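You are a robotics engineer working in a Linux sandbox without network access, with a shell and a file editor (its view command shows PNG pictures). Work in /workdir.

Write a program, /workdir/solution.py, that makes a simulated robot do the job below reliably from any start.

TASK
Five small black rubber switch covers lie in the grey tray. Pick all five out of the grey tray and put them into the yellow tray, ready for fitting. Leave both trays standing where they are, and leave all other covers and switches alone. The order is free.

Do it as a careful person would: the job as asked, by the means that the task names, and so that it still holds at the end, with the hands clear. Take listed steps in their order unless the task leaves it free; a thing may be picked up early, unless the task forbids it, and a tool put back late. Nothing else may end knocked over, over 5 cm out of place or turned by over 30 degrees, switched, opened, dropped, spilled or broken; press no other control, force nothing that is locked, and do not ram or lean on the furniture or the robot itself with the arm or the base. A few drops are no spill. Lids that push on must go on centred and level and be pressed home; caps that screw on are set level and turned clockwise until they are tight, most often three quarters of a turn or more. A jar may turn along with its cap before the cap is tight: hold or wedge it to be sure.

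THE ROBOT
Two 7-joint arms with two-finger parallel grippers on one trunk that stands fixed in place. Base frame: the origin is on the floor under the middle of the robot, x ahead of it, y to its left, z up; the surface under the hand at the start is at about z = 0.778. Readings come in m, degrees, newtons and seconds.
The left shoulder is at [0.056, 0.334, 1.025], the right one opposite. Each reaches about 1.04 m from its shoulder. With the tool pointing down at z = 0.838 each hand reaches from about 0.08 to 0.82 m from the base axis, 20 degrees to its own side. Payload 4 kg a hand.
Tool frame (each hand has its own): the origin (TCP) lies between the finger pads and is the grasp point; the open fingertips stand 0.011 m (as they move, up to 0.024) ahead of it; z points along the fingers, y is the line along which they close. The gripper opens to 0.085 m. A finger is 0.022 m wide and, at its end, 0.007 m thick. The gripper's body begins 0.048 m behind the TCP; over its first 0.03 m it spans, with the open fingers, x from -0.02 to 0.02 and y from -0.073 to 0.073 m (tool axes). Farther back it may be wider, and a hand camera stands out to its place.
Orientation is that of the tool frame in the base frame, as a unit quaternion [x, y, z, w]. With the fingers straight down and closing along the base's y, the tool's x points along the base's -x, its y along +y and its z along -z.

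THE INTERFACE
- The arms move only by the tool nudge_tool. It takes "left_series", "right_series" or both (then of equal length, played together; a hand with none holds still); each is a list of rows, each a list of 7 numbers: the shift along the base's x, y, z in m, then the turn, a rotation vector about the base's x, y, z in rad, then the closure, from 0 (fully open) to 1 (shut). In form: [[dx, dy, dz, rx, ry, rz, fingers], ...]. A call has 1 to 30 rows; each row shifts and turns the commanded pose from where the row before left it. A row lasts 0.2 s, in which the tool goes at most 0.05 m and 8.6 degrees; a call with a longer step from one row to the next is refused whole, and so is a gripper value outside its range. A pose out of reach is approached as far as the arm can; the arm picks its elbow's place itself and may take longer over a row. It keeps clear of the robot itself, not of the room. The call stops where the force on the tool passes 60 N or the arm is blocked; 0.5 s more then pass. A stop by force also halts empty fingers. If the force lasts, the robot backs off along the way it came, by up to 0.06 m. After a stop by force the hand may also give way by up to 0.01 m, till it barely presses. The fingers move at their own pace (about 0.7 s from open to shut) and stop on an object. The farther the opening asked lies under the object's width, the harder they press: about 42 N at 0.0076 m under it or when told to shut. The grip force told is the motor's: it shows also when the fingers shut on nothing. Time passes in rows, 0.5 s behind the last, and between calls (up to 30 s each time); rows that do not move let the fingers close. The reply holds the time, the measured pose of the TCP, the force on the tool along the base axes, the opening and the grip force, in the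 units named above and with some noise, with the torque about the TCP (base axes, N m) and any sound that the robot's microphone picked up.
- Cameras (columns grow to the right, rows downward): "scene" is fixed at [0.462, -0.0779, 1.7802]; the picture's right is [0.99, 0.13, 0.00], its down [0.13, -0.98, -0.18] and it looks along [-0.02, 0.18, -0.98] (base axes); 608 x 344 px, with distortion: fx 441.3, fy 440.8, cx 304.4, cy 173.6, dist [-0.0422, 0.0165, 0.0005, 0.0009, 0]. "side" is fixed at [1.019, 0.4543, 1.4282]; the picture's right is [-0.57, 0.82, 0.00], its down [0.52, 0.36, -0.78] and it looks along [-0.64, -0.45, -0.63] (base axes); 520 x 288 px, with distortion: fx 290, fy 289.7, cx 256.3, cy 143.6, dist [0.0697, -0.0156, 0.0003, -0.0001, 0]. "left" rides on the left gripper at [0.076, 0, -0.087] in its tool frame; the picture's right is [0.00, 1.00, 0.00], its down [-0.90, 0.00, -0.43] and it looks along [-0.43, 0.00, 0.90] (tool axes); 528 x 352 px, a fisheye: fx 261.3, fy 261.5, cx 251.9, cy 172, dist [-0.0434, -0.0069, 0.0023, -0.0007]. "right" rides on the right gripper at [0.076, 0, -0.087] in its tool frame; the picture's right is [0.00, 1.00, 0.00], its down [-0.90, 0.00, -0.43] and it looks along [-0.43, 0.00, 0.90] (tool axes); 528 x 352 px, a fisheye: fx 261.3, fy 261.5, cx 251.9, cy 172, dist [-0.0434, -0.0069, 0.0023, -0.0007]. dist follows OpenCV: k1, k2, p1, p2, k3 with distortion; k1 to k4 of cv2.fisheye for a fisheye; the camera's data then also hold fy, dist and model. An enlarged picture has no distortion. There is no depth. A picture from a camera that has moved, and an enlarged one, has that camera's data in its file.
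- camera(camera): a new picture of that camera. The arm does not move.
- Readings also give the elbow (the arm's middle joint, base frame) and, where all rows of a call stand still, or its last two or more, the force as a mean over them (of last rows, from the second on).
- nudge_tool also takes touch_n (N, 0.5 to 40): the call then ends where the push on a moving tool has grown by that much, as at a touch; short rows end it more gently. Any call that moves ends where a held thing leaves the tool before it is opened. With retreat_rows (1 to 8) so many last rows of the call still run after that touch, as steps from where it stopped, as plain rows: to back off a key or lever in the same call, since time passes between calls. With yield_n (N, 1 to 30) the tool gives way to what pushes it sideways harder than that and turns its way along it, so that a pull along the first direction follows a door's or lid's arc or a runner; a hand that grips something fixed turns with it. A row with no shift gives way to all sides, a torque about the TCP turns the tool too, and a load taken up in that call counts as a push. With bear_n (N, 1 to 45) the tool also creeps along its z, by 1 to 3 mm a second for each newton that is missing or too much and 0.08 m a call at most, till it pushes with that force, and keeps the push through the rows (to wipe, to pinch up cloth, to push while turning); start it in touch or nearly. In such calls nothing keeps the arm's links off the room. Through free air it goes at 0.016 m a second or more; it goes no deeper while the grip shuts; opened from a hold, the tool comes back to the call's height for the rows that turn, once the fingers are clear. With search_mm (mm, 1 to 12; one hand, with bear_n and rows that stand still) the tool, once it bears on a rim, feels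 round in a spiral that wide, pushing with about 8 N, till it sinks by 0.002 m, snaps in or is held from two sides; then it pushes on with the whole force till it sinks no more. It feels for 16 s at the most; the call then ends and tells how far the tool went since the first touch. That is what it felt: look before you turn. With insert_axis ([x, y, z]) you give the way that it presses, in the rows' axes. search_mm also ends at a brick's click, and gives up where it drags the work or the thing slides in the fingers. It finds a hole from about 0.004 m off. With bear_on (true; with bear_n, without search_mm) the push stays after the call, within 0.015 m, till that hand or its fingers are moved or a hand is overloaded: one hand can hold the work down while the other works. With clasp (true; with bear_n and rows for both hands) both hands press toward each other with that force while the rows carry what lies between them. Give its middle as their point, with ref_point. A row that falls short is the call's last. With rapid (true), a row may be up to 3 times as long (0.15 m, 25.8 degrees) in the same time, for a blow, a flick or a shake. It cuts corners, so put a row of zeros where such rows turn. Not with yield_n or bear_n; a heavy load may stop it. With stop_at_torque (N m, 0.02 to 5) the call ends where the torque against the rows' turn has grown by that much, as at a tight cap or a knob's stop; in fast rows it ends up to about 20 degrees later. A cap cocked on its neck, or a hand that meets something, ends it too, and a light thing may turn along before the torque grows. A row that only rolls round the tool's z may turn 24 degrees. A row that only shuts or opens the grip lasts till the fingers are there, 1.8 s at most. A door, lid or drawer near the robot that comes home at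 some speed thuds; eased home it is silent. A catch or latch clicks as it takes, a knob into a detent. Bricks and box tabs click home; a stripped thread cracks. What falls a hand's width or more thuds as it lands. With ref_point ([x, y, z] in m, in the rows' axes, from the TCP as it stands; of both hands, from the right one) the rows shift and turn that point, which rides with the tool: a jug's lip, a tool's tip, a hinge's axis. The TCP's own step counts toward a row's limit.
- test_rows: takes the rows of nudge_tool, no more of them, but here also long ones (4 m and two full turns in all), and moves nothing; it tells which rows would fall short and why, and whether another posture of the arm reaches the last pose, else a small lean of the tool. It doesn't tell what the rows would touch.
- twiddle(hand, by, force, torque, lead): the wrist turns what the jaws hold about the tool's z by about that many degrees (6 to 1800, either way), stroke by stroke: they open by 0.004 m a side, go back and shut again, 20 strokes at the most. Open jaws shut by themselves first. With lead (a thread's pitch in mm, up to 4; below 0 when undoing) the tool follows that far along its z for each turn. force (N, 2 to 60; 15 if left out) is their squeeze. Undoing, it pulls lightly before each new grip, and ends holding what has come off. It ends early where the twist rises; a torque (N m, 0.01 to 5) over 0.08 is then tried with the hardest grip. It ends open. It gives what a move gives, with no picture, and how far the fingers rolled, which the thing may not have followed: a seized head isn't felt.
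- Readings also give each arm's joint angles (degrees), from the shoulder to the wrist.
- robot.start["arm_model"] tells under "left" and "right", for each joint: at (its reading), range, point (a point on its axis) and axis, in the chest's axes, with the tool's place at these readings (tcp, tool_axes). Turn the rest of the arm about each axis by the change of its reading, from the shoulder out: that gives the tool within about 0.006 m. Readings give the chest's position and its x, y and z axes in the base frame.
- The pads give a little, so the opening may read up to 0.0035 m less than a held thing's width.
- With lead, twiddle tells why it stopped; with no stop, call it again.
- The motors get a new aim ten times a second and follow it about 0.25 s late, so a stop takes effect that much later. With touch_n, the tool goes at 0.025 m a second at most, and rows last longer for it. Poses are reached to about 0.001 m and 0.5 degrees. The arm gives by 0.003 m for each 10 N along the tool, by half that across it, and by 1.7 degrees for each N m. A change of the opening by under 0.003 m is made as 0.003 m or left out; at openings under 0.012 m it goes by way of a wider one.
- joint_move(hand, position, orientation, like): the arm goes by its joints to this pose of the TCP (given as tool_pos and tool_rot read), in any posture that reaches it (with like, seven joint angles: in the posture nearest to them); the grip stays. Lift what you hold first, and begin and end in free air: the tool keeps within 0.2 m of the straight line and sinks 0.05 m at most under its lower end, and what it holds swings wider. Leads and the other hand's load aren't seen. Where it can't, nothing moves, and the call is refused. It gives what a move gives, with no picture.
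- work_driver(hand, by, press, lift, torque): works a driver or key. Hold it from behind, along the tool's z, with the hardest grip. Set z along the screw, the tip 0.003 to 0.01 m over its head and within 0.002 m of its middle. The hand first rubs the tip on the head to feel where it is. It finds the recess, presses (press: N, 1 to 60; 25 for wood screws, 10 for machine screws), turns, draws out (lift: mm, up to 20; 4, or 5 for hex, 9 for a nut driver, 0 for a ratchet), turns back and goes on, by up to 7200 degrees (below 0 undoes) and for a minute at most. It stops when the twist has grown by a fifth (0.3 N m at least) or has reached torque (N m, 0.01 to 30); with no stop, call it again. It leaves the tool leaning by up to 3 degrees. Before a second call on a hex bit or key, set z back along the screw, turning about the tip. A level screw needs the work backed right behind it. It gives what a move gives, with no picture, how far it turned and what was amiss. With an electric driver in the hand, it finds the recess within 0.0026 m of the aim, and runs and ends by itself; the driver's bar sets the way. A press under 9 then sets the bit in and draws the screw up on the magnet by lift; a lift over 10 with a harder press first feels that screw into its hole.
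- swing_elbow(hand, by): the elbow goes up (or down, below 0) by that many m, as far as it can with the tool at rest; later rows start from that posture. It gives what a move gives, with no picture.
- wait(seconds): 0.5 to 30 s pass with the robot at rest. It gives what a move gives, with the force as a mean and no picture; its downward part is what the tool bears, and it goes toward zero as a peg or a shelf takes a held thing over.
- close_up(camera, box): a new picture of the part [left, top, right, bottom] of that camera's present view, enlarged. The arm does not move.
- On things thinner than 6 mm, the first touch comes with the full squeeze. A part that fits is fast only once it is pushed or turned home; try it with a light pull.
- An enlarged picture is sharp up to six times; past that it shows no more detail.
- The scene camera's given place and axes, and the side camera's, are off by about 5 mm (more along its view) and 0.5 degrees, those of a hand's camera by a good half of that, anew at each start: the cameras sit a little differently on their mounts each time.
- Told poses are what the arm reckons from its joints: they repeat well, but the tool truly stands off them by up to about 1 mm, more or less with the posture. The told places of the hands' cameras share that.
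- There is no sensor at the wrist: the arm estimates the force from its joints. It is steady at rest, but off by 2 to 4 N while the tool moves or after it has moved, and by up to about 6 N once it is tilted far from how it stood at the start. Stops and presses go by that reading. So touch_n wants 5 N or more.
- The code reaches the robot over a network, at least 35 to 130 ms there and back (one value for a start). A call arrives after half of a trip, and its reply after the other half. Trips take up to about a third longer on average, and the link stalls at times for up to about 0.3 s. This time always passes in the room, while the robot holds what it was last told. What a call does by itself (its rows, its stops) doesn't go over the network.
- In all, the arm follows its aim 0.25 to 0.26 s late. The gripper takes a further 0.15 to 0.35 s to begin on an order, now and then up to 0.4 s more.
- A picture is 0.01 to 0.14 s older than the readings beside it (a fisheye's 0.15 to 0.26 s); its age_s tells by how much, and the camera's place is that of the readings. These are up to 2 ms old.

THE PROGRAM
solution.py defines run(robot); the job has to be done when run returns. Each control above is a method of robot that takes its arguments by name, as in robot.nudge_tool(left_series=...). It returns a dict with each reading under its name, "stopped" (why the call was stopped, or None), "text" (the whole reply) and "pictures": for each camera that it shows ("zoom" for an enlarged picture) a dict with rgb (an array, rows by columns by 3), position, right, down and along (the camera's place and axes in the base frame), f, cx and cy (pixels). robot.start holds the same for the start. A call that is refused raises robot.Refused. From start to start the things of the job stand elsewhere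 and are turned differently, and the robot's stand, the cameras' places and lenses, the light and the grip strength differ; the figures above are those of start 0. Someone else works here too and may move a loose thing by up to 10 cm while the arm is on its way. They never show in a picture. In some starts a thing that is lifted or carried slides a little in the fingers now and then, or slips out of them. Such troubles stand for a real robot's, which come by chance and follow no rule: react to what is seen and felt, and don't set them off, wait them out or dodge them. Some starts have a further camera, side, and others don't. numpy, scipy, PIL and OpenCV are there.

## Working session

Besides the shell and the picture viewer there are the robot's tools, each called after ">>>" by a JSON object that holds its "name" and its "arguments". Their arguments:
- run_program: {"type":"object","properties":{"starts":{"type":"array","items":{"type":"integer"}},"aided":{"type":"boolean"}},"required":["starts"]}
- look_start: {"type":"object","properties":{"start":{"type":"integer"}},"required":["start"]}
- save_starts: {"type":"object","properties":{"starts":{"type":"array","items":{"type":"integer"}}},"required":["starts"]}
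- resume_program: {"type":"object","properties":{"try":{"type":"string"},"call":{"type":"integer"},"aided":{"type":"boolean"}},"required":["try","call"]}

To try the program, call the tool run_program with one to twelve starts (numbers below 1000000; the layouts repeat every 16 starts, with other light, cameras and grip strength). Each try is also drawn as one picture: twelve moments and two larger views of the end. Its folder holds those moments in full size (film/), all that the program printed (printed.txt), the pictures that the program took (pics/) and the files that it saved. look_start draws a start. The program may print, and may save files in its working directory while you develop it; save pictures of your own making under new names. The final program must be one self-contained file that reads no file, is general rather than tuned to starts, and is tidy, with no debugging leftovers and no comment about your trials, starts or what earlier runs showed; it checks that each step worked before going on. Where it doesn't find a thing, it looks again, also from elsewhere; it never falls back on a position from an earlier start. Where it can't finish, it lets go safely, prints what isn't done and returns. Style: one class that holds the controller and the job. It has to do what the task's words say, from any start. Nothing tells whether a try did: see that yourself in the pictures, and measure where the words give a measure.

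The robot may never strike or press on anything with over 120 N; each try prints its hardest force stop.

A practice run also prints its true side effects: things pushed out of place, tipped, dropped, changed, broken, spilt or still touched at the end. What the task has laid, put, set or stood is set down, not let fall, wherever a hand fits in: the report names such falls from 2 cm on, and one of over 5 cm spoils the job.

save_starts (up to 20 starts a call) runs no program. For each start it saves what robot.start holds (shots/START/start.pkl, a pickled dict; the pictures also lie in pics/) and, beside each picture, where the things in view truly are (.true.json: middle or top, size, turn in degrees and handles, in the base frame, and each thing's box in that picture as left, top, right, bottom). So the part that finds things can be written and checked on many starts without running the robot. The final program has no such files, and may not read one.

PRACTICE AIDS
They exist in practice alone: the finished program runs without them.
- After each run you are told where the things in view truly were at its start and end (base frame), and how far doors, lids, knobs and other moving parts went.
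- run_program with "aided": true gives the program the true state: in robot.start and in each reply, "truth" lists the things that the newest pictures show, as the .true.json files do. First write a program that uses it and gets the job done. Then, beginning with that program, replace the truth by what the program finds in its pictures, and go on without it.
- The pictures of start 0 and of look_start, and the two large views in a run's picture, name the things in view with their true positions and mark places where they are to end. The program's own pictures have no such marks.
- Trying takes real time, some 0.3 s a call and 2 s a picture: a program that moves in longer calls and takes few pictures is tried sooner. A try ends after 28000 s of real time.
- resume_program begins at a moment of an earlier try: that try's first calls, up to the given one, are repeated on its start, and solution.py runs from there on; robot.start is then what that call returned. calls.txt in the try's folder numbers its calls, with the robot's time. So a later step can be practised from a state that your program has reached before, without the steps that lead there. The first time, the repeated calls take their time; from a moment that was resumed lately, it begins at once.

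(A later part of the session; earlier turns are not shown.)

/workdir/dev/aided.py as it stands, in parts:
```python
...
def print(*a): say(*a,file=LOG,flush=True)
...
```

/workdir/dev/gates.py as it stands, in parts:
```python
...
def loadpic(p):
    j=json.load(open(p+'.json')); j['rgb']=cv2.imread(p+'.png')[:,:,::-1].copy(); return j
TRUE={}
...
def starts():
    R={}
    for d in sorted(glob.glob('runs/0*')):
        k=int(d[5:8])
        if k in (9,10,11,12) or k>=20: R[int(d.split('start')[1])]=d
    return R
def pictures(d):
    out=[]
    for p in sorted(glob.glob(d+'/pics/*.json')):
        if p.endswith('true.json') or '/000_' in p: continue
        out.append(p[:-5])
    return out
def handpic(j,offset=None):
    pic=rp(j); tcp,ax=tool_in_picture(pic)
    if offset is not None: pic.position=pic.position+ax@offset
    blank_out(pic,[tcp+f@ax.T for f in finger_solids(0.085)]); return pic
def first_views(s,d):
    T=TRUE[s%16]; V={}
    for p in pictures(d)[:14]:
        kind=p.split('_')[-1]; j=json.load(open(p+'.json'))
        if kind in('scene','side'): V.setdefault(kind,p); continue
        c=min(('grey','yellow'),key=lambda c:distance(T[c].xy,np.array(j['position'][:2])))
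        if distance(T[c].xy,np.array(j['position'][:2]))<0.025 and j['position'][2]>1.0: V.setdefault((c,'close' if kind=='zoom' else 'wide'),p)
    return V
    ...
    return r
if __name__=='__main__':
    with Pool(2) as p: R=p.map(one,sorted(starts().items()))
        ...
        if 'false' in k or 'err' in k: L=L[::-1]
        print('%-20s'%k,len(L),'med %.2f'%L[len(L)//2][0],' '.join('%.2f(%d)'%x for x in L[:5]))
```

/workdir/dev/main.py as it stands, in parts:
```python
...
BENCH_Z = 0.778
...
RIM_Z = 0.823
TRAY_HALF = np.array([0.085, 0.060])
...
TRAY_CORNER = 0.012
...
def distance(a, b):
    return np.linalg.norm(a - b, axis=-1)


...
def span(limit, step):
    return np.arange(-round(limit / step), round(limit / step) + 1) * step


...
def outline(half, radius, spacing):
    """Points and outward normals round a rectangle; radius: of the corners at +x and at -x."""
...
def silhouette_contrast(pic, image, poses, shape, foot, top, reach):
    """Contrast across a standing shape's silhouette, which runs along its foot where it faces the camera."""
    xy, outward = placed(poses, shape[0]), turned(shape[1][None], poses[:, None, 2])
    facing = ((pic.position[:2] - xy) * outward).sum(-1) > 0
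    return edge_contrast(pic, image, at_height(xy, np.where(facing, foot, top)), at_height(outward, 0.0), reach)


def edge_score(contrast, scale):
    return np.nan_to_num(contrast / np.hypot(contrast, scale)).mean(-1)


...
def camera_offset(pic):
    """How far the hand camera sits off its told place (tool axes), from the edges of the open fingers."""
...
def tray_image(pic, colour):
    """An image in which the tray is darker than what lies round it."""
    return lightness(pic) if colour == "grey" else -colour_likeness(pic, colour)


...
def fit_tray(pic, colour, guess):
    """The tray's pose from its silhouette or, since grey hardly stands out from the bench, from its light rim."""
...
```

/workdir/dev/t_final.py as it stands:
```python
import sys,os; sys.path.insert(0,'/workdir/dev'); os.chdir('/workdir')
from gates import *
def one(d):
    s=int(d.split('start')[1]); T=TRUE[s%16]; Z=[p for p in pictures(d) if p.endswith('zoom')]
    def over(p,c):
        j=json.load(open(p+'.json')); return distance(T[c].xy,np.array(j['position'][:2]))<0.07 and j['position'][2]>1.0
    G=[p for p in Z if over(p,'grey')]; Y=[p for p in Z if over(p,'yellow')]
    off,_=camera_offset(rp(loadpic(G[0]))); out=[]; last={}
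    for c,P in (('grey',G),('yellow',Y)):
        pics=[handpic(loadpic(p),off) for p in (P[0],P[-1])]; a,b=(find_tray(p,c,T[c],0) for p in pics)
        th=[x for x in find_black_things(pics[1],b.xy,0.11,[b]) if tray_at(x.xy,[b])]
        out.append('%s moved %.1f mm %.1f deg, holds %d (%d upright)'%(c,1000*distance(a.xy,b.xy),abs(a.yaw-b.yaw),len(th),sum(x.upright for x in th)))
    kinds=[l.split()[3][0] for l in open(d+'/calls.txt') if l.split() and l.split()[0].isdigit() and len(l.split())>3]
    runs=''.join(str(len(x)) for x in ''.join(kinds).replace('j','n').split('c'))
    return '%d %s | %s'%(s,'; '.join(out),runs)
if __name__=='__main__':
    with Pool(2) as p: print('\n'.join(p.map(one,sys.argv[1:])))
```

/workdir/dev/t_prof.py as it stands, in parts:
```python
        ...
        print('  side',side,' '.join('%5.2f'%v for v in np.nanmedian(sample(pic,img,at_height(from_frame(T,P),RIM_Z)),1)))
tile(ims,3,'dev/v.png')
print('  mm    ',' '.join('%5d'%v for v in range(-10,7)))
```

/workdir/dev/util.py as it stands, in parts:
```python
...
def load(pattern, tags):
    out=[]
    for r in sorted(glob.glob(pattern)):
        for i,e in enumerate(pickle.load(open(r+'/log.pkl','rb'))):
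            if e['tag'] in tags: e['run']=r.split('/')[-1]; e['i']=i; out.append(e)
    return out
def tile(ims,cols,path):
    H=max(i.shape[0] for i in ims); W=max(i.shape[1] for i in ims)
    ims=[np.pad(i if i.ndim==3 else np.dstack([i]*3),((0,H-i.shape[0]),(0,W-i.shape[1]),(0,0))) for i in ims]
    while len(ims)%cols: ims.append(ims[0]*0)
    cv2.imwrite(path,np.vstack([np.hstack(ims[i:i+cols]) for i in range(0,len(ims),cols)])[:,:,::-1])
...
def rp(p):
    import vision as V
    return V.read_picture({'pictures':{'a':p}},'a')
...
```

>>> {"name": "run_program", "arguments": {"starts": [304,305,306,307,308,309,310,311]}}

```text
start 304: the program ran to its end; ended at 286 s after 152 calls; force stops 0; side effects: none; picture: runs/031_start304/film.png
truly, at the start (base frame, m): new rubber cover middle [0.726, 0.103, 0.79], turned -133.0 degrees; yellow rework tray middle [0.396, -0.003, 0.8], turned 50.0 degrees; new rubber cover middle [0.741, 0.156, 0.79], turned -135.0 degrees; new rubber cover middle [0.682, 0.091, 0.79], turned -133.0 degrees; new rubber cover middle [0.778, 0.119, 0.79], turned -135.0 degrees; new rubber cover middle [0.72, 0.049, 0.79], turned -135.0 degrees; parts scale tare button middle [0.632, -0.314, 0.799], slid to -0.0 (shut 0.0, open 0.002); green OK tray middle [0.718, -0.102, 0.802], turned -135.0 degrees; grey counting tray middle [0.735, 0.113, 0.8], turned -135.0 degrees
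truly, at the end (base frame, m): new rubber cover middle [0.348, -0.016, 0.79], turned 140.0 degrees; yellow rework tray middle [0.396, -0.003, 0.8], turned 50.0 degrees; new rubber cover middle [0.43, -0.002, 0.79], turned 139.0 degrees; new rubber cover middle [0.403, -0.035, 0.79], turned 140.0 degrees; new rubber cover middle [0.403, 0.049, 0.79], turned 140.0 degrees; new rubber cover middle [0.374, 0.017, 0.79], turned 140.0 degrees; parts scale tare button middle [0.632, -0.314, 0.799], slid to -0.0 (shut 0.0, open 0.002)
truly, parts that move: parts scale tare button slides from 0 (shut) to 2 (open) mm: -0 at the start, -0 to -0 on the way, -0 at the end; cover's boot slides from 0 (shut) to 4 (open) mm: 0 at the start, 0 to 0 on the way, 0 at the end; tester's air valve turns from 0 (shut) to 90 (open) degrees: 90 at the start, 90 to 90 on the way, 90 at the end; count reset button slides from 0 (shut) to 4 (open) mm: -0 at the start, -0 to -0 on the way, -0 at the end; start button slides from 0 (shut) to 4 (open) mm: -0 at the start, -0 to -0 on the way, -0 at the end; tester's power switch turns from 0 (shut) to 90 (open) degrees: 90 at the start, 90 to 90 on the way, 90 at the end
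Done: all 5 covers lie in the yellow tray.

start 305: the program ran to its end; ended at 264 s after 147 calls; force stops 0; side effects: none; picture: runs/031_start305/film.png
truly, at the start (base frame, m): new rubber cover middle [0.656, 0.033, 0.79], turned -133.0 degrees; yellow rework tray middle [0.416, 0.007, 0.8], turned -116.0 degrees; new rubber cover middle [0.67, 0.085, 0.79], turned -135.0 degrees; new rubber cover middle [0.612, 0.02, 0.79], turned -133.0 degrees; new rubber cover middle [0.707, 0.048, 0.79], turned -135.0 degrees; new rubber cover middle [0.649, -0.022, 0.79], turned -135.0 degrees; parts scale tare button middle [0.562, -0.385, 0.799], slid to -0.0 (shut 0.0, open 0.002); green OK tray middle [0.647, -0.173, 0.802], turned -135.0 degrees; grey counting tray middle [0.665, 0.043, 0.8], turned -135.0 degrees; tester's air valve middle [0.815, -0.256, 0.968], turned to 90.0 degrees (shut 0.0, open 90.0)
truly, at the end (base frame, m): new rubber cover middle [0.372, -0.019, 0.79], turned 153.0 degrees; yellow rework tray middle [0.416, 0.007, 0.8], turned -116.0 degrees; new rubber cover middle [0.449, 0.014, 0.79], turned 154.0 degrees; new rubber cover middle [0.43, -0.024, 0.79], turned 154.0 degrees; new rubber cover middle [0.411, 0.056, 0.79], turned 154.0 degrees; new rubber cover middle [0.391, 0.02, 0.79], turned 154.0 degrees; parts scale tare button middle [0.562, -0.385, 0.799], slid to -0.0 (shut 0.0, open 0.002); parts scale middle [0.661, -0.406, 0.789], turned -135.0 degrees
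truly, parts that move: parts scale tare button slides from 0 (shut) to 2 (open) mm: -0 at the start, -0 to -0 on the way, -0 at the end; tester's air valve turns from 0 (shut) to 90 (open) degrees: 90 at the start, 90 to 90 on the way, 90 at the end; count reset button slides from 0 (shut) to 4 (open) mm: -0 at the start, -0 to -0 on the way, -0 at the end; start button slides from 0 (shut) to 4 (open) mm: -0 at the start, -0 to -0 on the way, -0 at the end; cover's boot slides from 0 (shut) to 4 (open) mm: 0 at the start, 0 to 0 on the way, 0 at the end
Done: all 5 covers lie in the yellow tray.

start 306: the program ran to its end; ended at 265 s after 141 calls; force stops 0; side effects: none; picture: runs/031_start306/film.png
truly, at the start (base frame, m): new rubber cover middle [0.691, 0.068, 0.79], turned -133.0 degrees; yellow rework tray middle [0.361, -0.088, 0.8], turned -168.0 degrees; new rubber cover middle [0.706, 0.121, 0.79], turned -135.0 degrees; new rubber cover middle [0.647, 0.055, 0.79], turned -133.0 degrees; new rubber cover middle [0.743, 0.084, 0.79], turned -135.0 degrees; new rubber cover middle [0.684, 0.013, 0.79], turned -135.0 degrees
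truly, at the end (base frame, m): new rubber cover middle [0.314, -0.07, 0.79], turned 102.0 degrees; yellow rework tray middle [0.361, -0.088, 0.8], turned -168.0 degrees; new rubber cover middle [0.387, -0.109, 0.79], turned 102.0 degrees; new rubber cover middle [0.346, -0.118, 0.79], turned 102.0 degrees; new rubber cover middle [0.398, -0.053, 0.79], turned 101.0 degrees; new rubber cover middle [0.355, -0.061, 0.79], turned 102.0 degrees; parts scale tare button middle [0.597, -0.349, 0.799], slid to -0.0 (shut 0.0, open 0.002); cover's boot middle [0.349, -0.131, 0.8], slid to 0.0 (shut 0.0, open 0.004); cover's boot middle [0.39, -0.123, 0.8], slid to 0.0 (shut 0.0, open 0.004)
truly, parts that move: parts scale tare button slides from 0 (shut) to 2 (open) mm: -0 at the start, -0 to -0 on the way, -0 at the end; count reset button slides from 0 (shut) to 4 (open) mm: -0 at the start, -0 to -0 on the way, -0 at the end; tester's air valve turns from 0 (shut) to 90 (open) degrees: 90 at the start, 90 to 90 on the way, 90 at the end; start button slides from 0 (shut) to 4 (open) mm: -0 at the start, -0 to -0 on the way, -0 at the end; tester's power switch turns from 0 (shut) to 90 (open) degrees: 90 at the start, 90 to 90 on the way, 90 at the end; cover's boot slides from 0 (shut) to 4 (open) mm: 0 at the start, 0 to 0 on the way, 0 at the end
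Done: all 5 covers lie in the yellow tray.

start 307: the program ran to its end; ended at 289 s after 141 calls; force stops 0; side effects: none; picture: runs/031_start307/film.png
truly, at the start (base frame, m): new rubber cover middle [0.691, 0.068, 0.79], turned -133.0 degrees; yellow rework tray middle [0.438, -0.089, 0.8], turned -36.0 degrees; new rubber cover middle [0.706, 0.121, 0.79], turned -135.0 degrees; new rubber cover middle [0.647, 0.055, 0.79], turned -133.0 degrees; new rubber cover middle [0.743, 0.084, 0.79], turned -135.0 degrees; new rubber cover middle [0.684, 0.013, 0.79], turned -135.0 degrees; grey counting tray middle [0.7, 0.078, 0.8], turned -135.0 degrees; parts scale tare button middle [0.597, -0.349, 0.799], slid to -0.0 (shut 0.0, open 0.002); green OK tray middle [0.682, -0.138, 0.802], turned -135.0 degrees; parts scale middle [0.697, -0.371, 0.789], turned -135.0 degrees; tester's air valve middle [0.85, -0.221, 0.968], turned to 90.0 degrees (shut 0.0, open 90.0)
truly, at the end (base frame, m): new rubber cover middle [0.455, -0.137, 0.79], turned 54.0 degrees; yellow rework tray middle [0.438, -0.089, 0.8], turned -36.0 degrees; new rubber cover middle [0.436, -0.057, 0.79], turned 54.0 degrees; new rubber cover middle [0.47, -0.082, 0.79], turned 54.0 degrees; new rubber cover middle [0.388, -0.088, 0.79], turned 55.0 degrees; new rubber cover middle [0.421, -0.111, 0.79], turned 55.0 degrees; parts scale tare button middle [0.597, -0.349, 0.799], slid to -0.0 (shut 0.0, open 0.002); cover's boot middle [0.447, -0.149, 0.8], slid to 0.0 (shut 0.0, open 0.004); cover's boot middle [0.413, -0.123, 0.8], slid to 0.0 (shut 0.0, open 0.004)
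truly, parts that move: parts scale tare button slides from 0 (shut) to 2 (open) mm: -0 at the start, -0 to -0 on the way, -0 at the end; tester's air valve turns from 0 (shut) to 90 (open) degrees: 90 at the start, 90 to 90 on the way, 90 at the end; count reset button slides from 0 (shut) to 4 (open) mm: -0 at the start, -0 to -0 on the way, -0 at the end; start button slides from 0 (shut) to 4 (open) mm: -0 at the start, -0 to -0 on the way, -0 at the end; tester's power switch turns from 0 (shut) to 90 (open) degrees: 90 at the start, 90 to 90 on the way, 90 at the end; cover's boot slides from 0 (shut) to 4 (open) mm: 0 at the start, 0 to 0 on the way, 0 at the end
Done: all 5 covers lie in the yellow tray.

start 308: the program ran to its end; ended at 263 s after 141 calls; force stops 0; side effects: none; picture: runs/031_start308/film.png
truly, at the start (base frame, m): new rubber cover middle [0.691, 0.068, 0.79], turned -133.0 degrees; yellow rework tray middle [0.447, -0.124, 0.8], turned 47.0 degrees; new rubber cover middle [0.706, 0.12, 0.79], turned -135.0 degrees; new rubber cover middle [0.647, 0.055, 0.79], turned -133.0 degrees; new rubber cover middle [0.743, 0.084, 0.79], turned -135.0 degrees; new rubber cover middle [0.684, 0.013, 0.79], turned -135.0 degrees; cover's boot middle [0.716, 0.13, 0.8], slid to 0.0 (shut 0.0, open 0.004); cover's boot middle [0.701, 0.078, 0.8], slid to 0.0 (shut 0.0, open 0.004); grey counting tray middle [0.7, 0.078, 0.8], turned -135.0 degrees; green OK tray middle [0.682, -0.138, 0.802], turned -135.0 degrees; cover's boot middle [0.752, 0.093, 0.8], slid to 0.0 (shut 0.0, open 0.004); cover's boot middle [0.694, 0.023, 0.8], slid to 0.0 (shut 0.0, open 0.004); parts scale tare button middle [0.597, -0.349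, 0.799], slid to -0.0 (shut 0.0, open 0.002); tester's air valve middle [0.85, -0.221, 0.968], turned to 90.0 degrees (shut 0.0, open 90.0)
truly, at the end (base frame, m): new rubber cover middle [0.397, -0.137, 0.79], turned 137.0 degrees; yellow rework tray middle [0.447, -0.124, 0.8], turned 47.0 degrees; new rubber cover middle [0.48, -0.127, 0.79], turned 136.0 degrees; new rubber cover middle [0.452, -0.157, 0.79], turned 137.0 degrees; new rubber cover middle [0.455, -0.074, 0.79], turned 138.0 degrees; new rubber cover middle [0.427, -0.105, 0.79], turned 137.0 degrees; parts scale tare button middle [0.597, -0.349, 0.799], slid to -0.0 (shut 0.0, open 0.002); cover's boot middle [0.462, -0.166, 0.8], slid to 0.0 (shut 0.0, open 0.004); cover's boot middle [0.407, -0.146, 0.8], slid to 0.0 (shut 0.0, open 0.004)
truly, parts that move: cover's boot slides from 0 (shut) to 4 (open) mm: 0 at the start, 0 to 0 on the way, 0 at the end; parts scale tare button slides from 0 (shut) to 2 (open) mm: -0 at the start, -0 to -0 on the way, -0 at the end; tester's air valve turns from 0 (shut) to 90 (open) degrees: 90 at the start, 90 to 90 on the way, 90 at the end
Done: all 5 covers lie in the yellow tray.

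start 309: the program ran to its end; ended at 271 s after 141 calls; force stops 0; side effects: none; picture: runs/031_start309/film.png
truly, at the start (base frame, m): new rubber cover middle [0.691, 0.068, 0.79], turned -133.0 degrees; yellow rework tray middle [0.38, -0.105, 0.8], turned -109.0 degrees; new rubber cover middle [0.706, 0.121, 0.79], turned -135.0 degrees; new rubber cover middle [0.647, 0.055, 0.79], turned -133.0 degrees; new rubber cover middle [0.743, 0.084, 0.79], turned -135.0 degrees; new rubber cover middle [0.684, 0.013, 0.79], turned -135.0 degrees; green OK tray middle [0.682, -0.138, 0.802], turned -135.0 degrees; parts scale tare button middle [0.597, -0.349, 0.799], slid to -0.0 (shut 0.0, open 0.002); tester's air valve middle [0.85, -0.221, 0.968], turned to 90.0 degrees (shut 0.0, open 90.0)
truly, at the end (base frame, m): new rubber cover middle [0.34, -0.132, 0.79], turned 161.0 degrees; yellow rework tray middle [0.38, -0.105, 0.8], turned -109.0 degrees; new rubber cover middle [0.412, -0.092, 0.79], turned 161.0 degrees; new rubber cover middle [0.396, -0.131, 0.79], turned 161.0 degrees; new rubber cover middle [0.368, -0.054, 0.79], turned 160.0 degrees; new rubber cover middle [0.353, -0.094, 0.79], turned 160.0 degrees; parts scale tare button middle [0.597, -0.349, 0.799], slid to -0.0 (shut 0.0, open 0.002); cover's boot middle [0.353, -0.137, 0.8], slid to 0.0 (shut 0.0, open 0.004); cover's boot middle [0.409, -0.135, 0.8], slid to 0.0 (shut 0.0, open 0.004)
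truly, parts that move: parts scale tare button slides from 0 (shut) to 2 (open) mm: -0 at the start, -0 to -0 on the way, -0 at the end; tester's air valve turns from 0 (shut) to 90 (open) degrees: 90 at the start, 90 to 90 on the way, 90 at the end; count reset button slides from 0 (shut) to 4 (open) mm: -0 at the start, -0 to -0 on the way, -0 at the end; start button slides from 0 (shut) to 4 (open) mm: -0 at the start, -0 to -0 on the way, -0 at the end; tester's power switch turns from 0 (shut) to 90 (open) degrees: 90 at the start, 90 to 90 on the way, 90 at the end; cover's boot slides from 0 (shut) to 4 (open) mm: 0 at the start, 0 to 0 on the way, 0 at the end
Done: all 5 covers lie in the yellow tray.

start 310: the program ran to its end; ended at 263 s after 141 calls; force stops 0; side effects: none; picture: runs/031_start310/film.png
truly, at the start (base frame, m): new rubber cover middle [0.656, 0.032, 0.79], turned -133.0 degrees; yellow rework tray middle [0.443, -0.016, 0.8], turned 126.0 degrees; new rubber cover middle [0.671, 0.085, 0.79], turned -135.0 degrees; new rubber cover middle [0.612, 0.02, 0.79], turned -133.0 degrees; new rubber cover middle [0.707, 0.048, 0.79], turned -135.0 degrees; new rubber cover middle [0.649, -0.022, 0.79], turned -135.0 degrees; cover's boot middle [0.68, 0.095, 0.8], slid to 0.0 (shut 0.0, open 0.004); cover's boot middle [0.621, 0.03, 0.8], slid to 0.0 (shut 0.0, open 0.004); cover's boot middle [0.665, 0.042, 0.8], slid to 0.0 (shut 0.0, open 0.004); green OK tray middle [0.647, -0.173, 0.802], turned -135.0 degrees; grey counting tray middle [0.665, 0.042, 0.8], turned -135.0 degrees; cover's boot middle [0.717, 0.058, 0.8], slid to 0.0 (shut 0.0, open 0.004); cover's boot middle [0.659, -0.012, 0.8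], slid to 0.0 (shut 0.0, open 0.004); parts scale tare button middle [0.561, -0.385, 0.799], slid to -0.0 (shut 0.0, open 0.002); tester's air valve middle [0.815, -0.256, 0.968], turned to 90.0 degrees (shut 0.0, open 90.0); parts scale middle [0.661, -0.407, 0.789], turned -135.0 degrees
truly, at the end (base frame, m): new rubber cover middle [0.445, -0.066, 0.79], turned -144.0 degrees; yellow rework tray middle [0.443, -0.016, 0.8], turned 126.0 degrees; new rubber cover middle [0.451, 0.016, 0.79], turned -143.0 degrees; new rubber cover middle [0.477, -0.017, 0.79], turned -143.0 degrees; new rubber cover middle [0.396, 0.001, 0.79], turned -144.0 degrees; new rubber cover middle [0.421, -0.032, 0.79], turned -145.0 degrees; parts scale tare button middle [0.561, -0.385, 0.799], slid to -0.0 (shut 0.0, open 0.002); parts scale middle [0.661, -0.407, 0.789], turned -135.0 degrees
truly, parts that move: cover's boot slides from 0 (shut) to 4 (open) mm: 0 at the start, 0 to 0 on the way, 0 at the end; parts scale tare button slides from 0 (shut) to 2 (open) mm: -0 at the start, -0 to -0 on the way, -0 at the end; tester's air valve turns from 0 (shut) to 90 (open) degrees: 90 at the start, 90 to 90 on the way, 90 at the end
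Done: all 5 covers lie in the yellow tray.

start 311: the program ran to its end; ended at 266 s after 141 calls; force stops 0; side effects: none; picture: runs/031_start311/film.png
truly, at the start (base frame, m): new rubber cover middle [0.691, 0.068, 0.79], turned -133.0 degrees; yellow rework tray middle [0.448, 0.073, 0.8], turned 35.0 degrees; new rubber cover middle [0.706, 0.12, 0.79], turned -135.0 degrees; new rubber cover middle [0.647, 0.055, 0.79], turned -133.0 degrees; new rubber cover middle [0.743, 0.084, 0.79], turned -135.0 degrees; new rubber cover middle [0.684, 0.013, 0.79], turned -135.0 degrees; cover's boot middle [0.656, 0.065, 0.8], slid to 0.0 (shut 0.0, open 0.004); green OK tray middle [0.682, -0.138, 0.802], turned -135.0 degrees; cover's boot middle [0.716, 0.13, 0.8], slid to 0.0 (shut 0.0, open 0.004); parts scale tare button middle [0.597, -0.349, 0.799], slid to -0.0 (shut 0.0, open 0.002); cover's boot middle [0.701, 0.078, 0.8], slid to 0.0 (shut 0.0, open 0.004); grey counting tray middle [0.7, 0.078, 0.8], turned -135.0 degrees; cover's boot middle [0.694, 0.023, 0.8], slid to 0.0 (shut 0.0, open 0.004)
truly, at the end (base frame, m): new rubber cover middle [0.398, 0.069, 0.79], turned 125.0 degrees; yellow rework tray middle [0.448, 0.073, 0.8], turned 35.0 degrees; new rubber cover middle [0.446, 0.036, 0.79], turned 125.0 degrees; new rubber cover middle [0.48, 0.061, 0.79], turned 124.0 degrees; new rubber cover middle [0.467, 0.117, 0.79], turned 125.0 degrees; new rubber cover middle [0.433, 0.093, 0.79], turned 125.0 degrees; parts scale tare button middle [0.597, -0.349, 0.799], slid to -0.0 (shut 0.0, open 0.002)
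truly, parts that move: cover's boot slides from 0 (shut) to 4 (open) mm: 0 at the start, 0 to 0 on the way, 0 at the end; parts scale tare button slides from 0 (shut) to 2 (open) mm: -0 at the start, -0 to -0 on the way, -0 at the end
Done: all 5 covers lie in the yellow tray.
```

```bash
cd /workdir && python dev/t_final.py runs/031_*
```

```text
304 grey moved 4.6 mm 0.3 deg, holds 0 (0 upright); yellow moved 0.2 mm 0.0 deg, holds 5 (5 upright) | 21111114611814611818146118146118146112
305 grey moved 2.1 mm 0.4 deg, holds 0 (0 upright); yellow moved 0.3 mm 0.0 deg, holds 5 (5 upright) | 21111114611814611813146118146118146112
306 grey moved 2.2 mm 0.2 deg, holds 0 (0 upright); yellow moved 0.0 mm 0.0 deg, holds 5 (5 upright) | 211111146118146118146118146118146112
307 grey moved 2.4 mm 0.2 deg, holds 0 (0 upright); yellow moved 0.6 mm 0.0 deg, holds 5 (5 upright) | 211111146118146118146118146118146112
308 grey moved 0.9 mm 0.0 deg, holds 0 (0 upright); yellow moved 0.8 mm 0.0 deg, holds 5 (5 upright) | 211111146118146118146118146118146112
309 grey moved 2.7 mm 0.2 deg, holds 0 (0 upright); yellow moved 0.4 mm 0.1 deg, holds 5 (5 upright) | 211111146118146118146118146118146112
310 grey moved 2.7 mm 0.2 deg, holds 0 (0 upright); yellow moved 0.3 mm 0.1 deg, holds 5 (5 upright) | 211111146118146118146118146118146112
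311 grey moved 6.3 mm 0.0 deg, holds 0 (0 upright); yellow moved 0.4 mm 0.0 deg, holds 5 (5 upright) | 211111146118146118146118146118146112
```

>>> {"name": "run_program", "arguments": {"starts": [312,313,314,315,316,317,318,319]}}

```text
start 312: the program ran to its end; ended at 275 s after 141 calls; force stops 0; side effects: none; picture: runs/032_start312/film.png
truly, at the start (base frame, m): new rubber cover middle [0.726, 0.103, 0.79], turned -133.0 degrees; yellow rework tray middle [0.537, 0.0, 0.8], turned -11.0 degrees; new rubber cover middle [0.741, 0.156, 0.79], turned -135.0 degrees; new rubber cover middle [0.682, 0.091, 0.79], turned -133.0 degrees; new rubber cover middle [0.778, 0.119, 0.79], turned -135.0 degrees; new rubber cover middle [0.72, 0.048, 0.79], turned -135.0 degrees; parts scale tare button middle [0.632, -0.314, 0.799], slid to -0.0 (shut 0.0, open 0.002); cover's boot middle [0.692, 0.101, 0.8], slid to 0.0 (shut 0.0, open 0.004); green OK tray middle [0.718, -0.103, 0.802], turned -135.0 degrees; cover's boot middle [0.736, 0.113, 0.8], slid to 0.0 (shut 0.0, open 0.004); cover's boot middle [0.751, 0.165, 0.8], slid to 0.0 (shut 0.0, open 0.004); grey counting tray middle [0.735, 0.113, 0.8], turned -135.0 degrees; cover's boot middle [0.729, 0.058, 0.8], slid to 0.0 (shut 0.0, open 0.004)
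truly, at the end (base frame, m): new rubber cover middle [0.573, -0.036, 0.79], turned 79.0 degrees; yellow rework tray middle [0.537, 0.0, 0.8], turned -11.0 degrees; new rubber cover middle [0.521, 0.029, 0.79], turned 80.0 degrees; new rubber cover middle [0.562, 0.021, 0.79], turned 79.0 degrees; new rubber cover middle [0.49, -0.02, 0.79], turned 79.0 degrees; new rubber cover middle [0.531, -0.029, 0.79], turned 78.0 degrees; parts scale tare button middle [0.632, -0.314, 0.799], slid to -0.0 (shut 0.0, open 0.002)
truly, parts that move: parts scale tare button slides from 0 (shut) to 2 (open) mm: -0 at the start, -0 to -0 on the way, -0 at the end; cover's boot slides from 0 (shut) to 4 (open) mm: 0 at the start, 0 to 0 on the way, 0 at the end; tester's air valve turns from 0 (shut) to 90 (open) degrees: 90 at the start, 90 to 90 on the way, 90 at the end
Done: all 5 covers lie in the yellow tray.

start 313: the program ran to its end; ended at 268 s after 141 calls; force stops 0; side effects: none; picture: runs/032_start313/film.png
truly, at the start (base frame, m): new rubber cover middle [0.726, 0.103, 0.79], turned -133.0 degrees; yellow rework tray middle [0.386, 0.006, 0.8], turned -139.0 degrees; new rubber cover middle [0.741, 0.156, 0.79], turned -135.0 degrees; new rubber cover middle [0.682, 0.091, 0.79], turned -133.0 degrees; new rubber cover middle [0.778, 0.119, 0.79], turned -135.0 degrees; new rubber cover middle [0.72, 0.048, 0.79], turned -135.0 degrees; green OK tray middle [0.718, -0.103, 0.802], turned -135.0 degrees; parts scale tare button middle [0.632, -0.314, 0.799], slid to -0.0 (shut 0.0, open 0.002); grey counting tray middle [0.735, 0.113, 0.8], turned -135.0 degrees
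truly, at the end (base frame, m): new rubber cover middle [0.335, -0.001, 0.79], turned 131.0 degrees; yellow rework tray middle [0.386, 0.006, 0.8], turned -139.0 degrees; new rubber cover middle [0.418, 0.001, 0.79], turned 131.0 degrees; new rubber cover middle [0.388, -0.027, 0.79], turned 131.0 degrees; new rubber cover middle [0.4, 0.055, 0.79], turned 131.0 degrees; new rubber cover middle [0.368, 0.027, 0.79], turned 131.0 degrees; parts scale tare button middle [0.632, -0.314, 0.799], slid to -0.0 (shut 0.0, open 0.002)
truly, parts that move: parts scale tare button slides from 0 (shut) to 2 (open) mm: -0 at the start, -0 to -0 on the way, -0 at the end; count reset button slides from 0 (shut) to 4 (open) mm: -0 at the start, -0 to -0 on the way, -0 at the end; tester's air valve turns from 0 (shut) to 90 (open) degrees: 90 at the start, 90 to 90 on the way, 90 at the end; start button slides from 0 (shut) to 4 (open) mm: -0 at the start, -0 to -0 on the way, -0 at the end; tester's power switch turns from 0 (shut) to 90 (open) degrees: 90 at the start, 90 to 90 on the way, 90 at the end; cover's boot slides from 0 (shut) to 4 (open) mm: 0 at the start, 0 to 0 on the way, 0 at the end
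Done: all 5 covers lie in the yellow tray.

start 314: the program ran to its end; ended at 263 s after 141 calls; force stops 0; side effects: none; picture: runs/032_start314/film.png
truly, at the start (base frame, m): new rubber cover middle [0.691, 0.068, 0.79], turned -133.0 degrees; yellow rework tray middle [0.448, -0.133, 0.8], turned -151.0 degrees; new rubber cover middle [0.706, 0.12, 0.79], turned -135.0 degrees; new rubber cover middle [0.647, 0.055, 0.79], turned -133.0 degrees; new rubber cover middle [0.743, 0.084, 0.79], turned -135.0 degrees; new rubber cover middle [0.684, 0.013, 0.79], turned -135.0 degrees; green OK tray middle [0.682, -0.138, 0.802], turned -135.0 degrees; parts scale tare button middle [0.597, -0.349, 0.799], slid to -0.0 (shut 0.0, open 0.002); grey counting tray middle [0.7, 0.078, 0.8], turned -135.0 degrees; tester's air valve middle [0.85, -0.221, 0.968], turned to 90.0 degrees (shut 0.0, open 90.0); parts scale middle [0.697, -0.371, 0.789], turned -135.0 degrees
truly, at the end (base frame, m): new rubber cover middle [0.398, -0.13, 0.79], turned 119.0 degrees; yellow rework tray middle [0.448, -0.133, 0.8], turned -151.0 degrees; new rubber cover middle [0.48, -0.148, 0.79], turned 120.0 degrees; new rubber cover middle [0.442, -0.167, 0.79], turned 119.0 degrees; new rubber cover middle [0.472, -0.091, 0.79], turned 119.0 degrees; new rubber cover middle [0.435, -0.111, 0.79], turned 118.0 degrees; parts scale tare button middle [0.597, -0.349, 0.799], slid to -0.0 (shut 0.0, open 0.002); cover's boot middle [0.449, -0.179, 0.8], slid to 0.0 (shut 0.0, open 0.004); cover's boot middle [0.405, -0.142, 0.8], slid to 0.0 (shut 0.0, open 0.004); cover's boot middle [0.487, -0.16, 0.8], slid to 0.0 (shut 0.0, open 0.004)
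truly, parts that move: parts scale tare button slides from 0 (shut) to 2 (open) mm: -0 at the start, -0 to -0 on the way, -0 at the end; tester's air valve turns from 0 (shut) to 90 (open) degrees: 90 at the start, 90 to 90 on the way, 90 at the end; count reset button slides from 0 (shut) to 4 (open) mm: -0 at the start, -0 to -0 on the way, -0 at the end; start button slides from 0 (shut) to 4 (open) mm: -0 at the start, -0 to -0 on the way, -0 at the end; tester's power switch turns from 0 (shut) to 90 (open) degrees: 90 at the start, 90 to 90 on the way, 90 at the end; cover's boot slides from 0 (shut) to 4 (open) mm: 0 at the start, 0 to 2.7 on the way, 0 at the end
Done: all 5 covers lie in the yellow tray.

start 315: the program ran to its end; ended at 271 s after 141 calls; force stops 0; side effects: none; picture: runs/032_start315/film.png
truly, at the start (base frame, m): new rubber cover middle [0.726, 0.103, 0.79], turned -133.0 degrees; yellow rework tray middle [0.451, -0.089, 0.8], turned -65.0 degrees; new rubber cover middle [0.741, 0.156, 0.79], turned -135.0 degrees; new rubber cover middle [0.682, 0.091, 0.79], turned -133.0 degrees; new rubber cover middle [0.778, 0.119, 0.79], turned -135.0 degrees; new rubber cover middle [0.72, 0.048, 0.79], turned -135.0 degrees; green OK tray middle [0.718, -0.103, 0.802], turned -135.0 degrees; parts scale tare button middle [0.632, -0.314, 0.799], slid to -0.0 (shut 0.0, open 0.002); cover's boot middle [0.729, 0.058, 0.8], slid to 0.0 (shut 0.0, open 0.004)
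truly, at the end (base frame, m): new rubber cover middle [0.446, -0.139, 0.79], turned -155.0 degrees; yellow rework tray middle [0.451, -0.089, 0.8], turned -65.0 degrees; new rubber cover middle [0.467, -0.059, 0.79], turned -154.0 degrees; new rubber cover middle [0.485, -0.097, 0.79], turned -155.0 degrees; new rubber cover middle [0.41, -0.063, 0.79], turned -154.0 degrees; new rubber cover middle [0.427, -0.102, 0.79], turned -155.0 degrees; parts scale tare button middle [0.632, -0.314, 0.799], slid to -0.0 (shut 0.0, open 0.002); cover's boot middle [0.458, -0.133, 0.8], slid to 0.0 (shut 0.0, open 0.004)
truly, parts that move: parts scale tare button slides from 0 (shut) to 2 (open) mm: -0 at the start, -0 to -0 on the way, -0 at the end; cover's boot slides from 0 (shut) to 4 (open) mm: 0 at the start, 0 to 0 on the way, 0 at the end; count reset button slides from 0 (shut) to 4 (open) mm: -0 at the start, -0 to -0 on the way, -0 at the end; start button slides from 0 (shut) to 4 (open) mm: -0 at the start, -0 to -0 on the way, -0 at the end; tester's air valve turns from 0 (shut) to 90 (open) degrees: 90 at the start, 90 to 90 on the way, 90 at the end
Done: all 5 covers lie in the yellow tray.

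start 316: the program ran to its end; ended at 258 s after 141 calls; force stops 0; side effects: none; picture: runs/032_start316/film.png
truly, at the start (base frame, m): new rubber cover middle [0.691, 0.068, 0.79], turned -133.0 degrees; yellow rework tray middle [0.426, -0.059, 0.8], turned -132.0 degrees; new rubber cover middle [0.706, 0.12, 0.79], turned -135.0 degrees; new rubber cover middle [0.647, 0.055, 0.79], turned -133.0 degrees; new rubber cover middle [0.743, 0.084, 0.79], turned -135.0 degrees; new rubber cover middle [0.684, 0.013, 0.79], turned -135.0 degrees; green OK tray middle [0.682, -0.138, 0.802], turned -135.0 degrees; parts scale tare button middle [0.597, -0.349, 0.799], slid to -0.0 (shut 0.0, open 0.002); grey counting tray middle [0.7, 0.078, 0.8], turned -135.0 degrees; tester's air valve middle [0.85, -0.221, 0.968], turned to 90.0 degrees (shut 0.0, open 90.0)
truly, at the end (base frame, m): new rubber cover middle [0.378, -0.07, 0.79], turned 138.0 degrees; yellow rework tray middle [0.426, -0.059, 0.8], turned -132.0 degrees; new rubber cover middle [0.461, -0.062, 0.79], turned 138.0 degrees; new rubber cover middle [0.433, -0.092, 0.79], turned 137.0 degrees; new rubber cover middle [0.434, -0.008, 0.79], turned 138.0 degrees; new rubber cover middle [0.405, -0.042, 0.79], turned 137.0 degrees; parts scale tare button middle [0.597, -0.349, 0.799], slid to -0.0 (shut 0.0, open 0.002)
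truly, parts that move: parts scale tare button slides from 0 (shut) to 2 (open) mm: -0 at the start, -0 to -0 on the way, -0 at the end; tester's air valve turns from 0 (shut) to 90 (open) degrees: 90 at the start, 90 to 90 on the way, 90 at the end; count reset button slides from 0 (shut) to 4 (open) mm: -0 at the start, -0 to -0 on the way, -0 at the end; start button slides from 0 (shut) to 4 (open) mm: -0 at the start, -0 to -0 on the way, -0 at the end; tester's power switch turns from 0 (shut) to 90 (open) degrees: 90 at the start, 90 to 90 on the way, 90 at the end; cover's boot slides from 0 (shut) to 4 (open) mm: 0 at the start, 0 to 0.1 on the way, 0 at the end
Done: all 5 covers lie in the yellow tray.

start 317: the program ran to its end; ended at 342 s after 190 calls; force stops 0; side effects: none; picture: runs/032_start317/film.png
truly, at the start (base frame, m): new rubber cover middle [0.691, 0.068, 0.79], turned -133.0 degrees; yellow rework tray middle [0.473, -0.012, 0.8], turned -63.0 degrees; new rubber cover middle [0.706, 0.121, 0.79], turned -135.0 degrees; new rubber cover middle [0.647, 0.055, 0.79], turned -133.0 degrees; new rubber cover middle [0.743, 0.084, 0.79], turned -135.0 degrees; new rubber cover middle [0.684, 0.013, 0.79], turned -135.0 degrees; parts scale tare button middle [0.597, -0.349, 0.799], slid to -0.0 (shut 0.0, open 0.002); green OK tray middle [0.682, -0.138, 0.802], turned -135.0 degrees; parts scale middle [0.697, -0.371, 0.789], turned -135.0 degrees; count reset button middle [0.905, -0.177, 0.968], slid to -0.0 (shut 0.0, open 0.004); cover's boot middle [0.716, 0.13, 0.8], slid to 0.0 (shut 0.0, open 0.004); cover's boot middle [0.701, 0.078, 0.8], slid to 0.0 (shut 0.0, open 0.004); grey counting tray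 middle [0.7, 0.078, 0.8], turned -135.0 degrees
truly, at the end (base frame, m): new rubber cover middle [0.468, -0.06, 0.79], turned -154.0 degrees; yellow rework tray middle [0.473, -0.012, 0.8], turned -63.0 degrees; new rubber cover middle [0.489, 0.016, 0.79], turned -153.0 degrees; new rubber cover middle [0.505, -0.016, 0.79], turned -154.0 degrees; new rubber cover middle [0.432, 0.011, 0.79], turned -153.0 degrees; new rubber cover middle [0.45, -0.026, 0.79], turned -154.0 degrees; parts scale tare button middle [0.597, -0.349, 0.799], slid to -0.0 (shut 0.0, open 0.002)
truly, parts that move: parts scale tare button slides from 0 (shut) to 2 (open) mm: -0 at the start, -0 to -0 on the way, -0 at the end; count reset button slides from 0 (shut) to 4 (open) mm: -0 at the start, -0 to -0 on the way, -0 at the end; cover's boot slides from 0 (shut) to 4 (open) mm: 0 at the start, 0 to 0.3 on the way, 0 at the end
Done: all 5 covers lie in the yellow tray.

start 318: the program ran to its end; ended at 276 s after 141 calls; force stops 0; side effects: none; picture: runs/032_start318/film.png
truly, at the start (base frame, m): new rubber cover middle [0.691, 0.068, 0.79], turned -133.0 degrees; yellow rework tray middle [0.457, -0.023, 0.8], turned 144.0 degrees; new rubber cover middle [0.706, 0.12, 0.79], turned -135.0 degrees; new rubber cover middle [0.647, 0.055, 0.79], turned -133.0 degrees; new rubber cover middle [0.743, 0.084, 0.79], turned -135.0 degrees; new rubber cover middle [0.684, 0.013, 0.79], turned -135.0 degrees; green OK tray middle [0.682, -0.138, 0.802], turned -135.0 degrees; cover's boot middle [0.701, 0.078, 0.8], slid to 0.0 (shut 0.0, open 0.004); cover's boot middle [0.716, 0.13, 0.8], slid to 0.0 (shut 0.0, open 0.004); grey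 counting tray middle [0.7, 0.078, 0.8], turned -135.0 degrees; parts scale tare button middle [0.597, -0.349, 0.799], slid to -0.0 (shut 0.0, open 0.002); cover's boot middle [0.752, 0.093, 0.8], slid to 0.0 (shut 0.0, open 0.004); tester's air valve middle [0.85, -0.221, 0.968], turned to 90.0 degrees (shut 0.0, open 90.0)
truly, at the end (base frame, m): new rubber cover middle [0.475, -0.07, 0.79], turned 54.0 degrees; yellow rework tray middle [0.457, -0.023, 0.8], turned 144.0 degrees; new rubber cover middle [0.455, 0.012, 0.79], turned 54.0 degrees; new rubber cover middle [0.489, -0.012, 0.79], turned 54.0 degrees; new rubber cover middle [0.407, -0.02, 0.79], turned 54.0 degrees; new rubber cover middle [0.44, -0.045, 0.79], turned 54.0 degrees; parts scale tare button middle [0.597, -0.349, 0.799], slid to -0.0 (shut 0.0, open 0.002)
truly, parts that move: cover's boot slides from 0 (shut) to 4 (open) mm: 0 at the start, 0 to 0 on the way, 0 at the end; parts scale tare button slides from 0 (shut) to 2 (open) mm: -0 at the start, -0 to -0 on the way, -0 at the end; tester's air valve turns from 0 (shut) to 90 (open) degrees: 90 at the start, 90 to 90 on the way, 90 at the end
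Done: all 5 covers lie in the yellow tray.

start 319: the program ran to its end; ended at 294 s after 141 calls; force stops 0; side effects: none; picture: runs/032_start319/film.png
truly, at the start (base frame, m): new rubber cover middle [0.726, 0.103, 0.79], turned -133.0 degrees; yellow rework tray middle [0.464, -0.143, 0.802], turned 149.0 degrees; new rubber cover middle [0.741, 0.156, 0.79], turned -135.0 degrees; new rubber cover middle [0.682, 0.091, 0.79], turned -133.0 degrees; new rubber cover middle [0.778, 0.119, 0.79], turned -135.0 degrees; new rubber cover middle [0.72, 0.048, 0.79], turned -135.0 degrees; green OK tray middle [0.718, -0.103, 0.802], turned -135.0 degrees; parts scale tare button middle [0.632, -0.314, 0.799], slid to -0.0 (shut 0.0, open 0.002); cover's boot middle [0.692, 0.101, 0.8], slid to 0.0 (shut 0.0, open 0.004); cover's boot middle [0.729, 0.058, 0.8], slid to 0.0 (shut 0.0, open 0.004); cover's boot middle [0.736, 0.113, 0.8], slid to 0.0 (shut 0.0, open 0.004); grey counting tray middle [0.735, 0.113, 0.8], turned -135.0 degrees; cover's boot middle [0.751, 0.165, 0.8], slid to 0.0 (shut 0.0, open 0.004)
truly, at the end (base frame, m): new rubber cover middle [0.487, -0.188, 0.791], turned 60.0 degrees; yellow rework tray middle [0.464, -0.143, 0.802], turned 149.0 degrees; new rubber cover middle [0.46, -0.109, 0.79], turned 60.0 degrees; new rubber cover middle [0.496, -0.131, 0.791], turned 60.0 degrees; new rubber cover middle [0.416, -0.146, 0.79], turned 59.0 degrees; new rubber cover middle [0.45, -0.167, 0.791], turned 59.0 degrees; cover's boot middle [0.48, -0.199, 0.801], slid to 0.0 (shut 0.0, open 0.004); cover's boot middle [0.443, -0.179, 0.801], slid to 0.0 (shut 0.0, open 0.004); cover's boot middle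 [0.408, -0.158, 0.801], slid to 0.0 (shut 0.0, open 0.004); parts scale tare button middle [0.632, -0.314, 0.799], slid to -0.0 (shut 0.0, open 0.002)
truly, parts that move: parts scale tare button slides from 0 (shut) to 2 (open) mm: -0 at the start, -0 to -0 on the way, -0 at the end; cover's boot slides from 0 (shut) to 4 (open) mm: 0 at the start, 0 to 0 on the way, 0 at the end; tester's air valve turns from 0 (shut) to 90 (open) degrees: 90 at the start, 90 to 90 on the way, 90 at the end; start button slides from 0 (shut) to 4 (open) mm: -0 at the start, -0 to -0 on the way, -0 at the end; count reset button slides from 0 (shut) to 4 (open) mm: -0 at the start, -0 to -0 on the way, -0 at the end; tester's power switch turns from 0 (shut) to 90 (open) degrees: 90 at the start, 90 to 90 on the way, 90 at the end
Done: all 5 covers lie in the yellow tray.
```

```bash
cd /workdir && python dev/t_final.py runs/032_*; cmp solution.py runs/032_start317/solution.py && echo same; python - <<'E'
import sys; sys.path.insert(0,'dev')
from gates import *
P=pictures('runs/032_start317'); ims=[]
for p in P:
    j=json.load(open(p+'.json'))
    if p.endswith('zoom') and j['position'][2]>1.0:
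        im=cv2.resize(cv2.imread(p+'.png')[:,:,::-1],(200,200),interpolation=cv2.INTER_AREA); im=(255*(im/255.)**0.6).astype(np.uint8)
        cv2.putText(im,p[-8:-5],(3,12),0,0.45,(255,0,255),1); ims.append(im)
tile(ims[2:],7,'dev/v.png')
E
```

```text
312 grey moved 4.3 mm 0.3 deg, holds 0 (0 upright); yellow moved 0.4 mm 0.0 deg, holds 5 (5 upright) | 211111146118146118146118146118146112
313 grey moved 0.8 mm 0.2 deg, holds 0 (0 upright); yellow moved 0.6 mm 0.2 deg, holds 5 (5 upright) | 211111146118146118146118146118146112
314 grey moved 1.3 mm 0.0 deg, holds 0 (0 upright); yellow moved 0.8 mm 0.2 deg, holds 5 (5 upright) | 211111146118146118146118146118146112
315 grey moved 2.6 mm 0.2 deg, holds 0 (0 upright); yellow moved 0.2 mm 0.0 deg, holds 5 (5 upright) | 211111146118146118146118146118146112
316 grey moved 1.9 mm 0.0 deg, holds 0 (0 upright); yellow moved 0.3 mm 0.0 deg, holds 5 (5 upright) | 211111146118146118146118146118146112
317 grey moved 0.3 mm 0.0 deg, holds 0 (0 upright); yellow moved 0.6 mm 0.0 deg, holds 5 (5 upright) | 211112111146211118146211118146211118146211118146211112112
318 grey moved 1.3 mm 0.2 deg, holds 0 (0 upright); yellow moved 0.3 mm 0.0 deg, holds 5 (5 upright) | 211111146118146118146118146118146112
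319 grey moved 2.6 mm 0.5 deg, holds 0 (0 upright); yellow moved 0.4 mm 0.1 deg, holds 5 (5 upright) | 211111146118146118146118146118146112
same
```

View /workdir/dev/v.png

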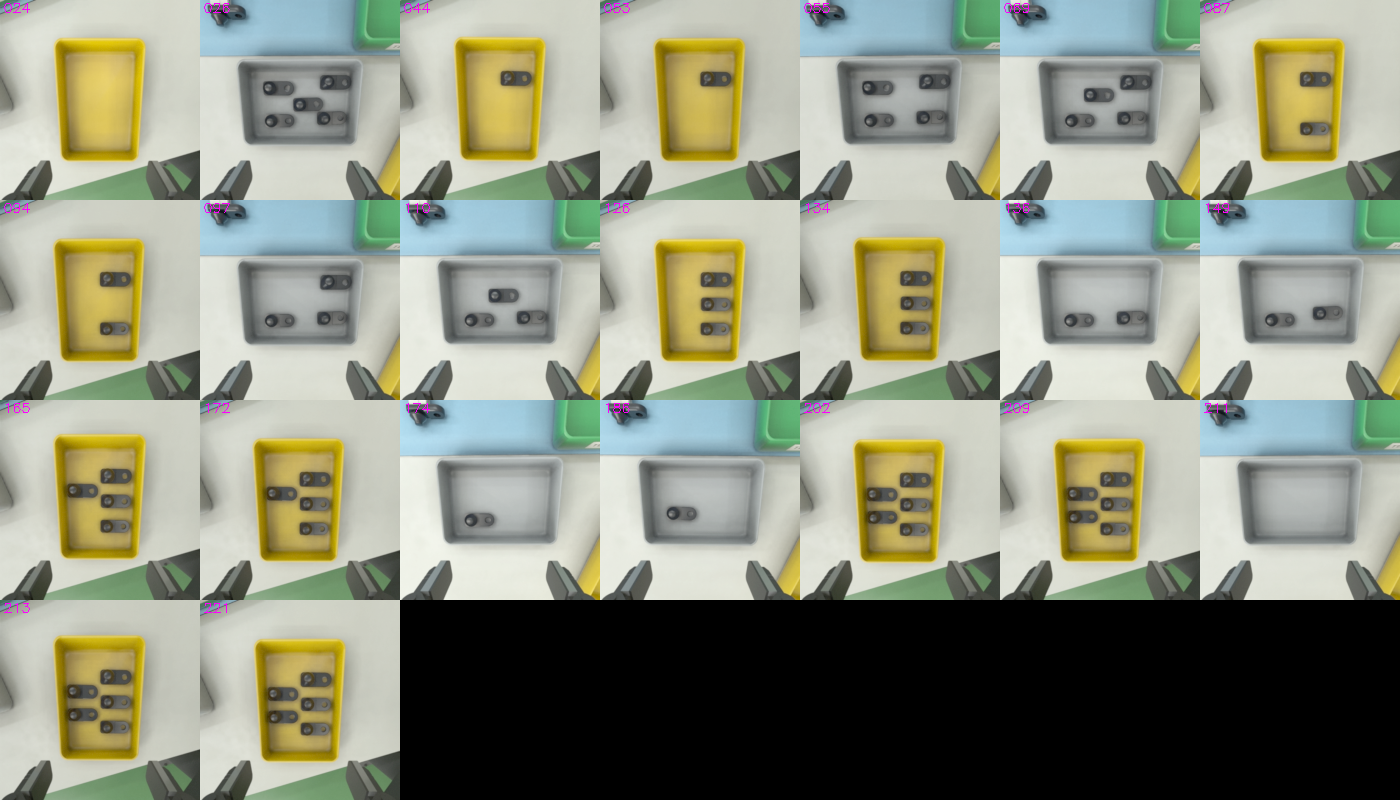

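```bash
cd /workdir && cat > dev/t_share.py <<'E'
import sys,os; sys.path.insert(0,'/workdir/dev'); os.chdir('/workdir')
from gates import *
def one(a):
    s,d=a; T=TRUE[s%16]; V=first_views(s,d); r={'s':s}
    if ('yellow','close') not in V: return r
    off,trust=camera_offset(rp(loadpic(V['grey','close']))); r['trust']=trust
    pic=handpic(loadpic(V['yellow','close']),off); t=fit_tray(pic,'yellow',T['yellow']); r['err']=1000*distance(t.xy,T['yellow'].xy)
    image=tray_image(pic,'yellow'); pose=np.array([[*t.xy,t.yaw]])
    for reach in (0.0012,0.002,0.0025):
        r['share %g'%reach]=np.mean(silhouette_contrast(pic,image,pose,outline(TRAY_HALF,TRAY_CORNER,0.004),BENCH_Z,RIM_Z,reach)>0.07)
    sizes=span(0.004,0.00025)
    r['size err']=1000*abs(sizes[np.argmax([edge_score(silhouette_contrast(pic,image,pose,outline(TRAY_HALF+e,TRAY_CORNER,0.004),BENCH_Z,RIM_Z,0.001),0.25)[0] for e in sizes])])
    if s==317: print('317 offset',off*1000,trust)
    return r
if __name__=='__main__':
    with Pool(2) as p: R=p.map(one,sorted(starts().items()))
    for k in R[0]:
        if k=='s': continue
        L=sorted(((r[k],r['s']) for r in R if k in r),reverse='err' in k)
        print('%-14s'%k,len(L),'med %.2f'%L[len(L)//2][0],' '.join('%.2f(%d)'%x for x in L[:6]))
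E
python dev/t_share.py
```

```text
317 offset [ 4.     0.75  -6.375] 0.9722222222222222
trust          92 med 0.92 0.83(32) 0.86(2) 0.86(3) 0.86(12) 0.86(16) 0.86(108)
err            92 med 1.25 2.85(218) 2.85(317) 2.70(18) 2.66(111) 2.50(132) 2.50(7)
share 0.0012   92 med 1.00 0.76(317) 0.97(101) 0.97(111) 0.97(117) 0.97(213) 0.97(309)
share 0.002    92 med 1.00 0.77(317) 0.97(101) 0.97(111) 0.97(117) 0.97(213) 0.97(309)
share 0.0025   92 med 1.00 0.77(317) 0.97(21) 0.97(101) 0.97(111) 0.97(117) 0.97(223)
size err       92 med 0.50 1.00(305) 1.00(20) 0.75(318) 0.75(316) 0.75(308) 0.75(222)
```

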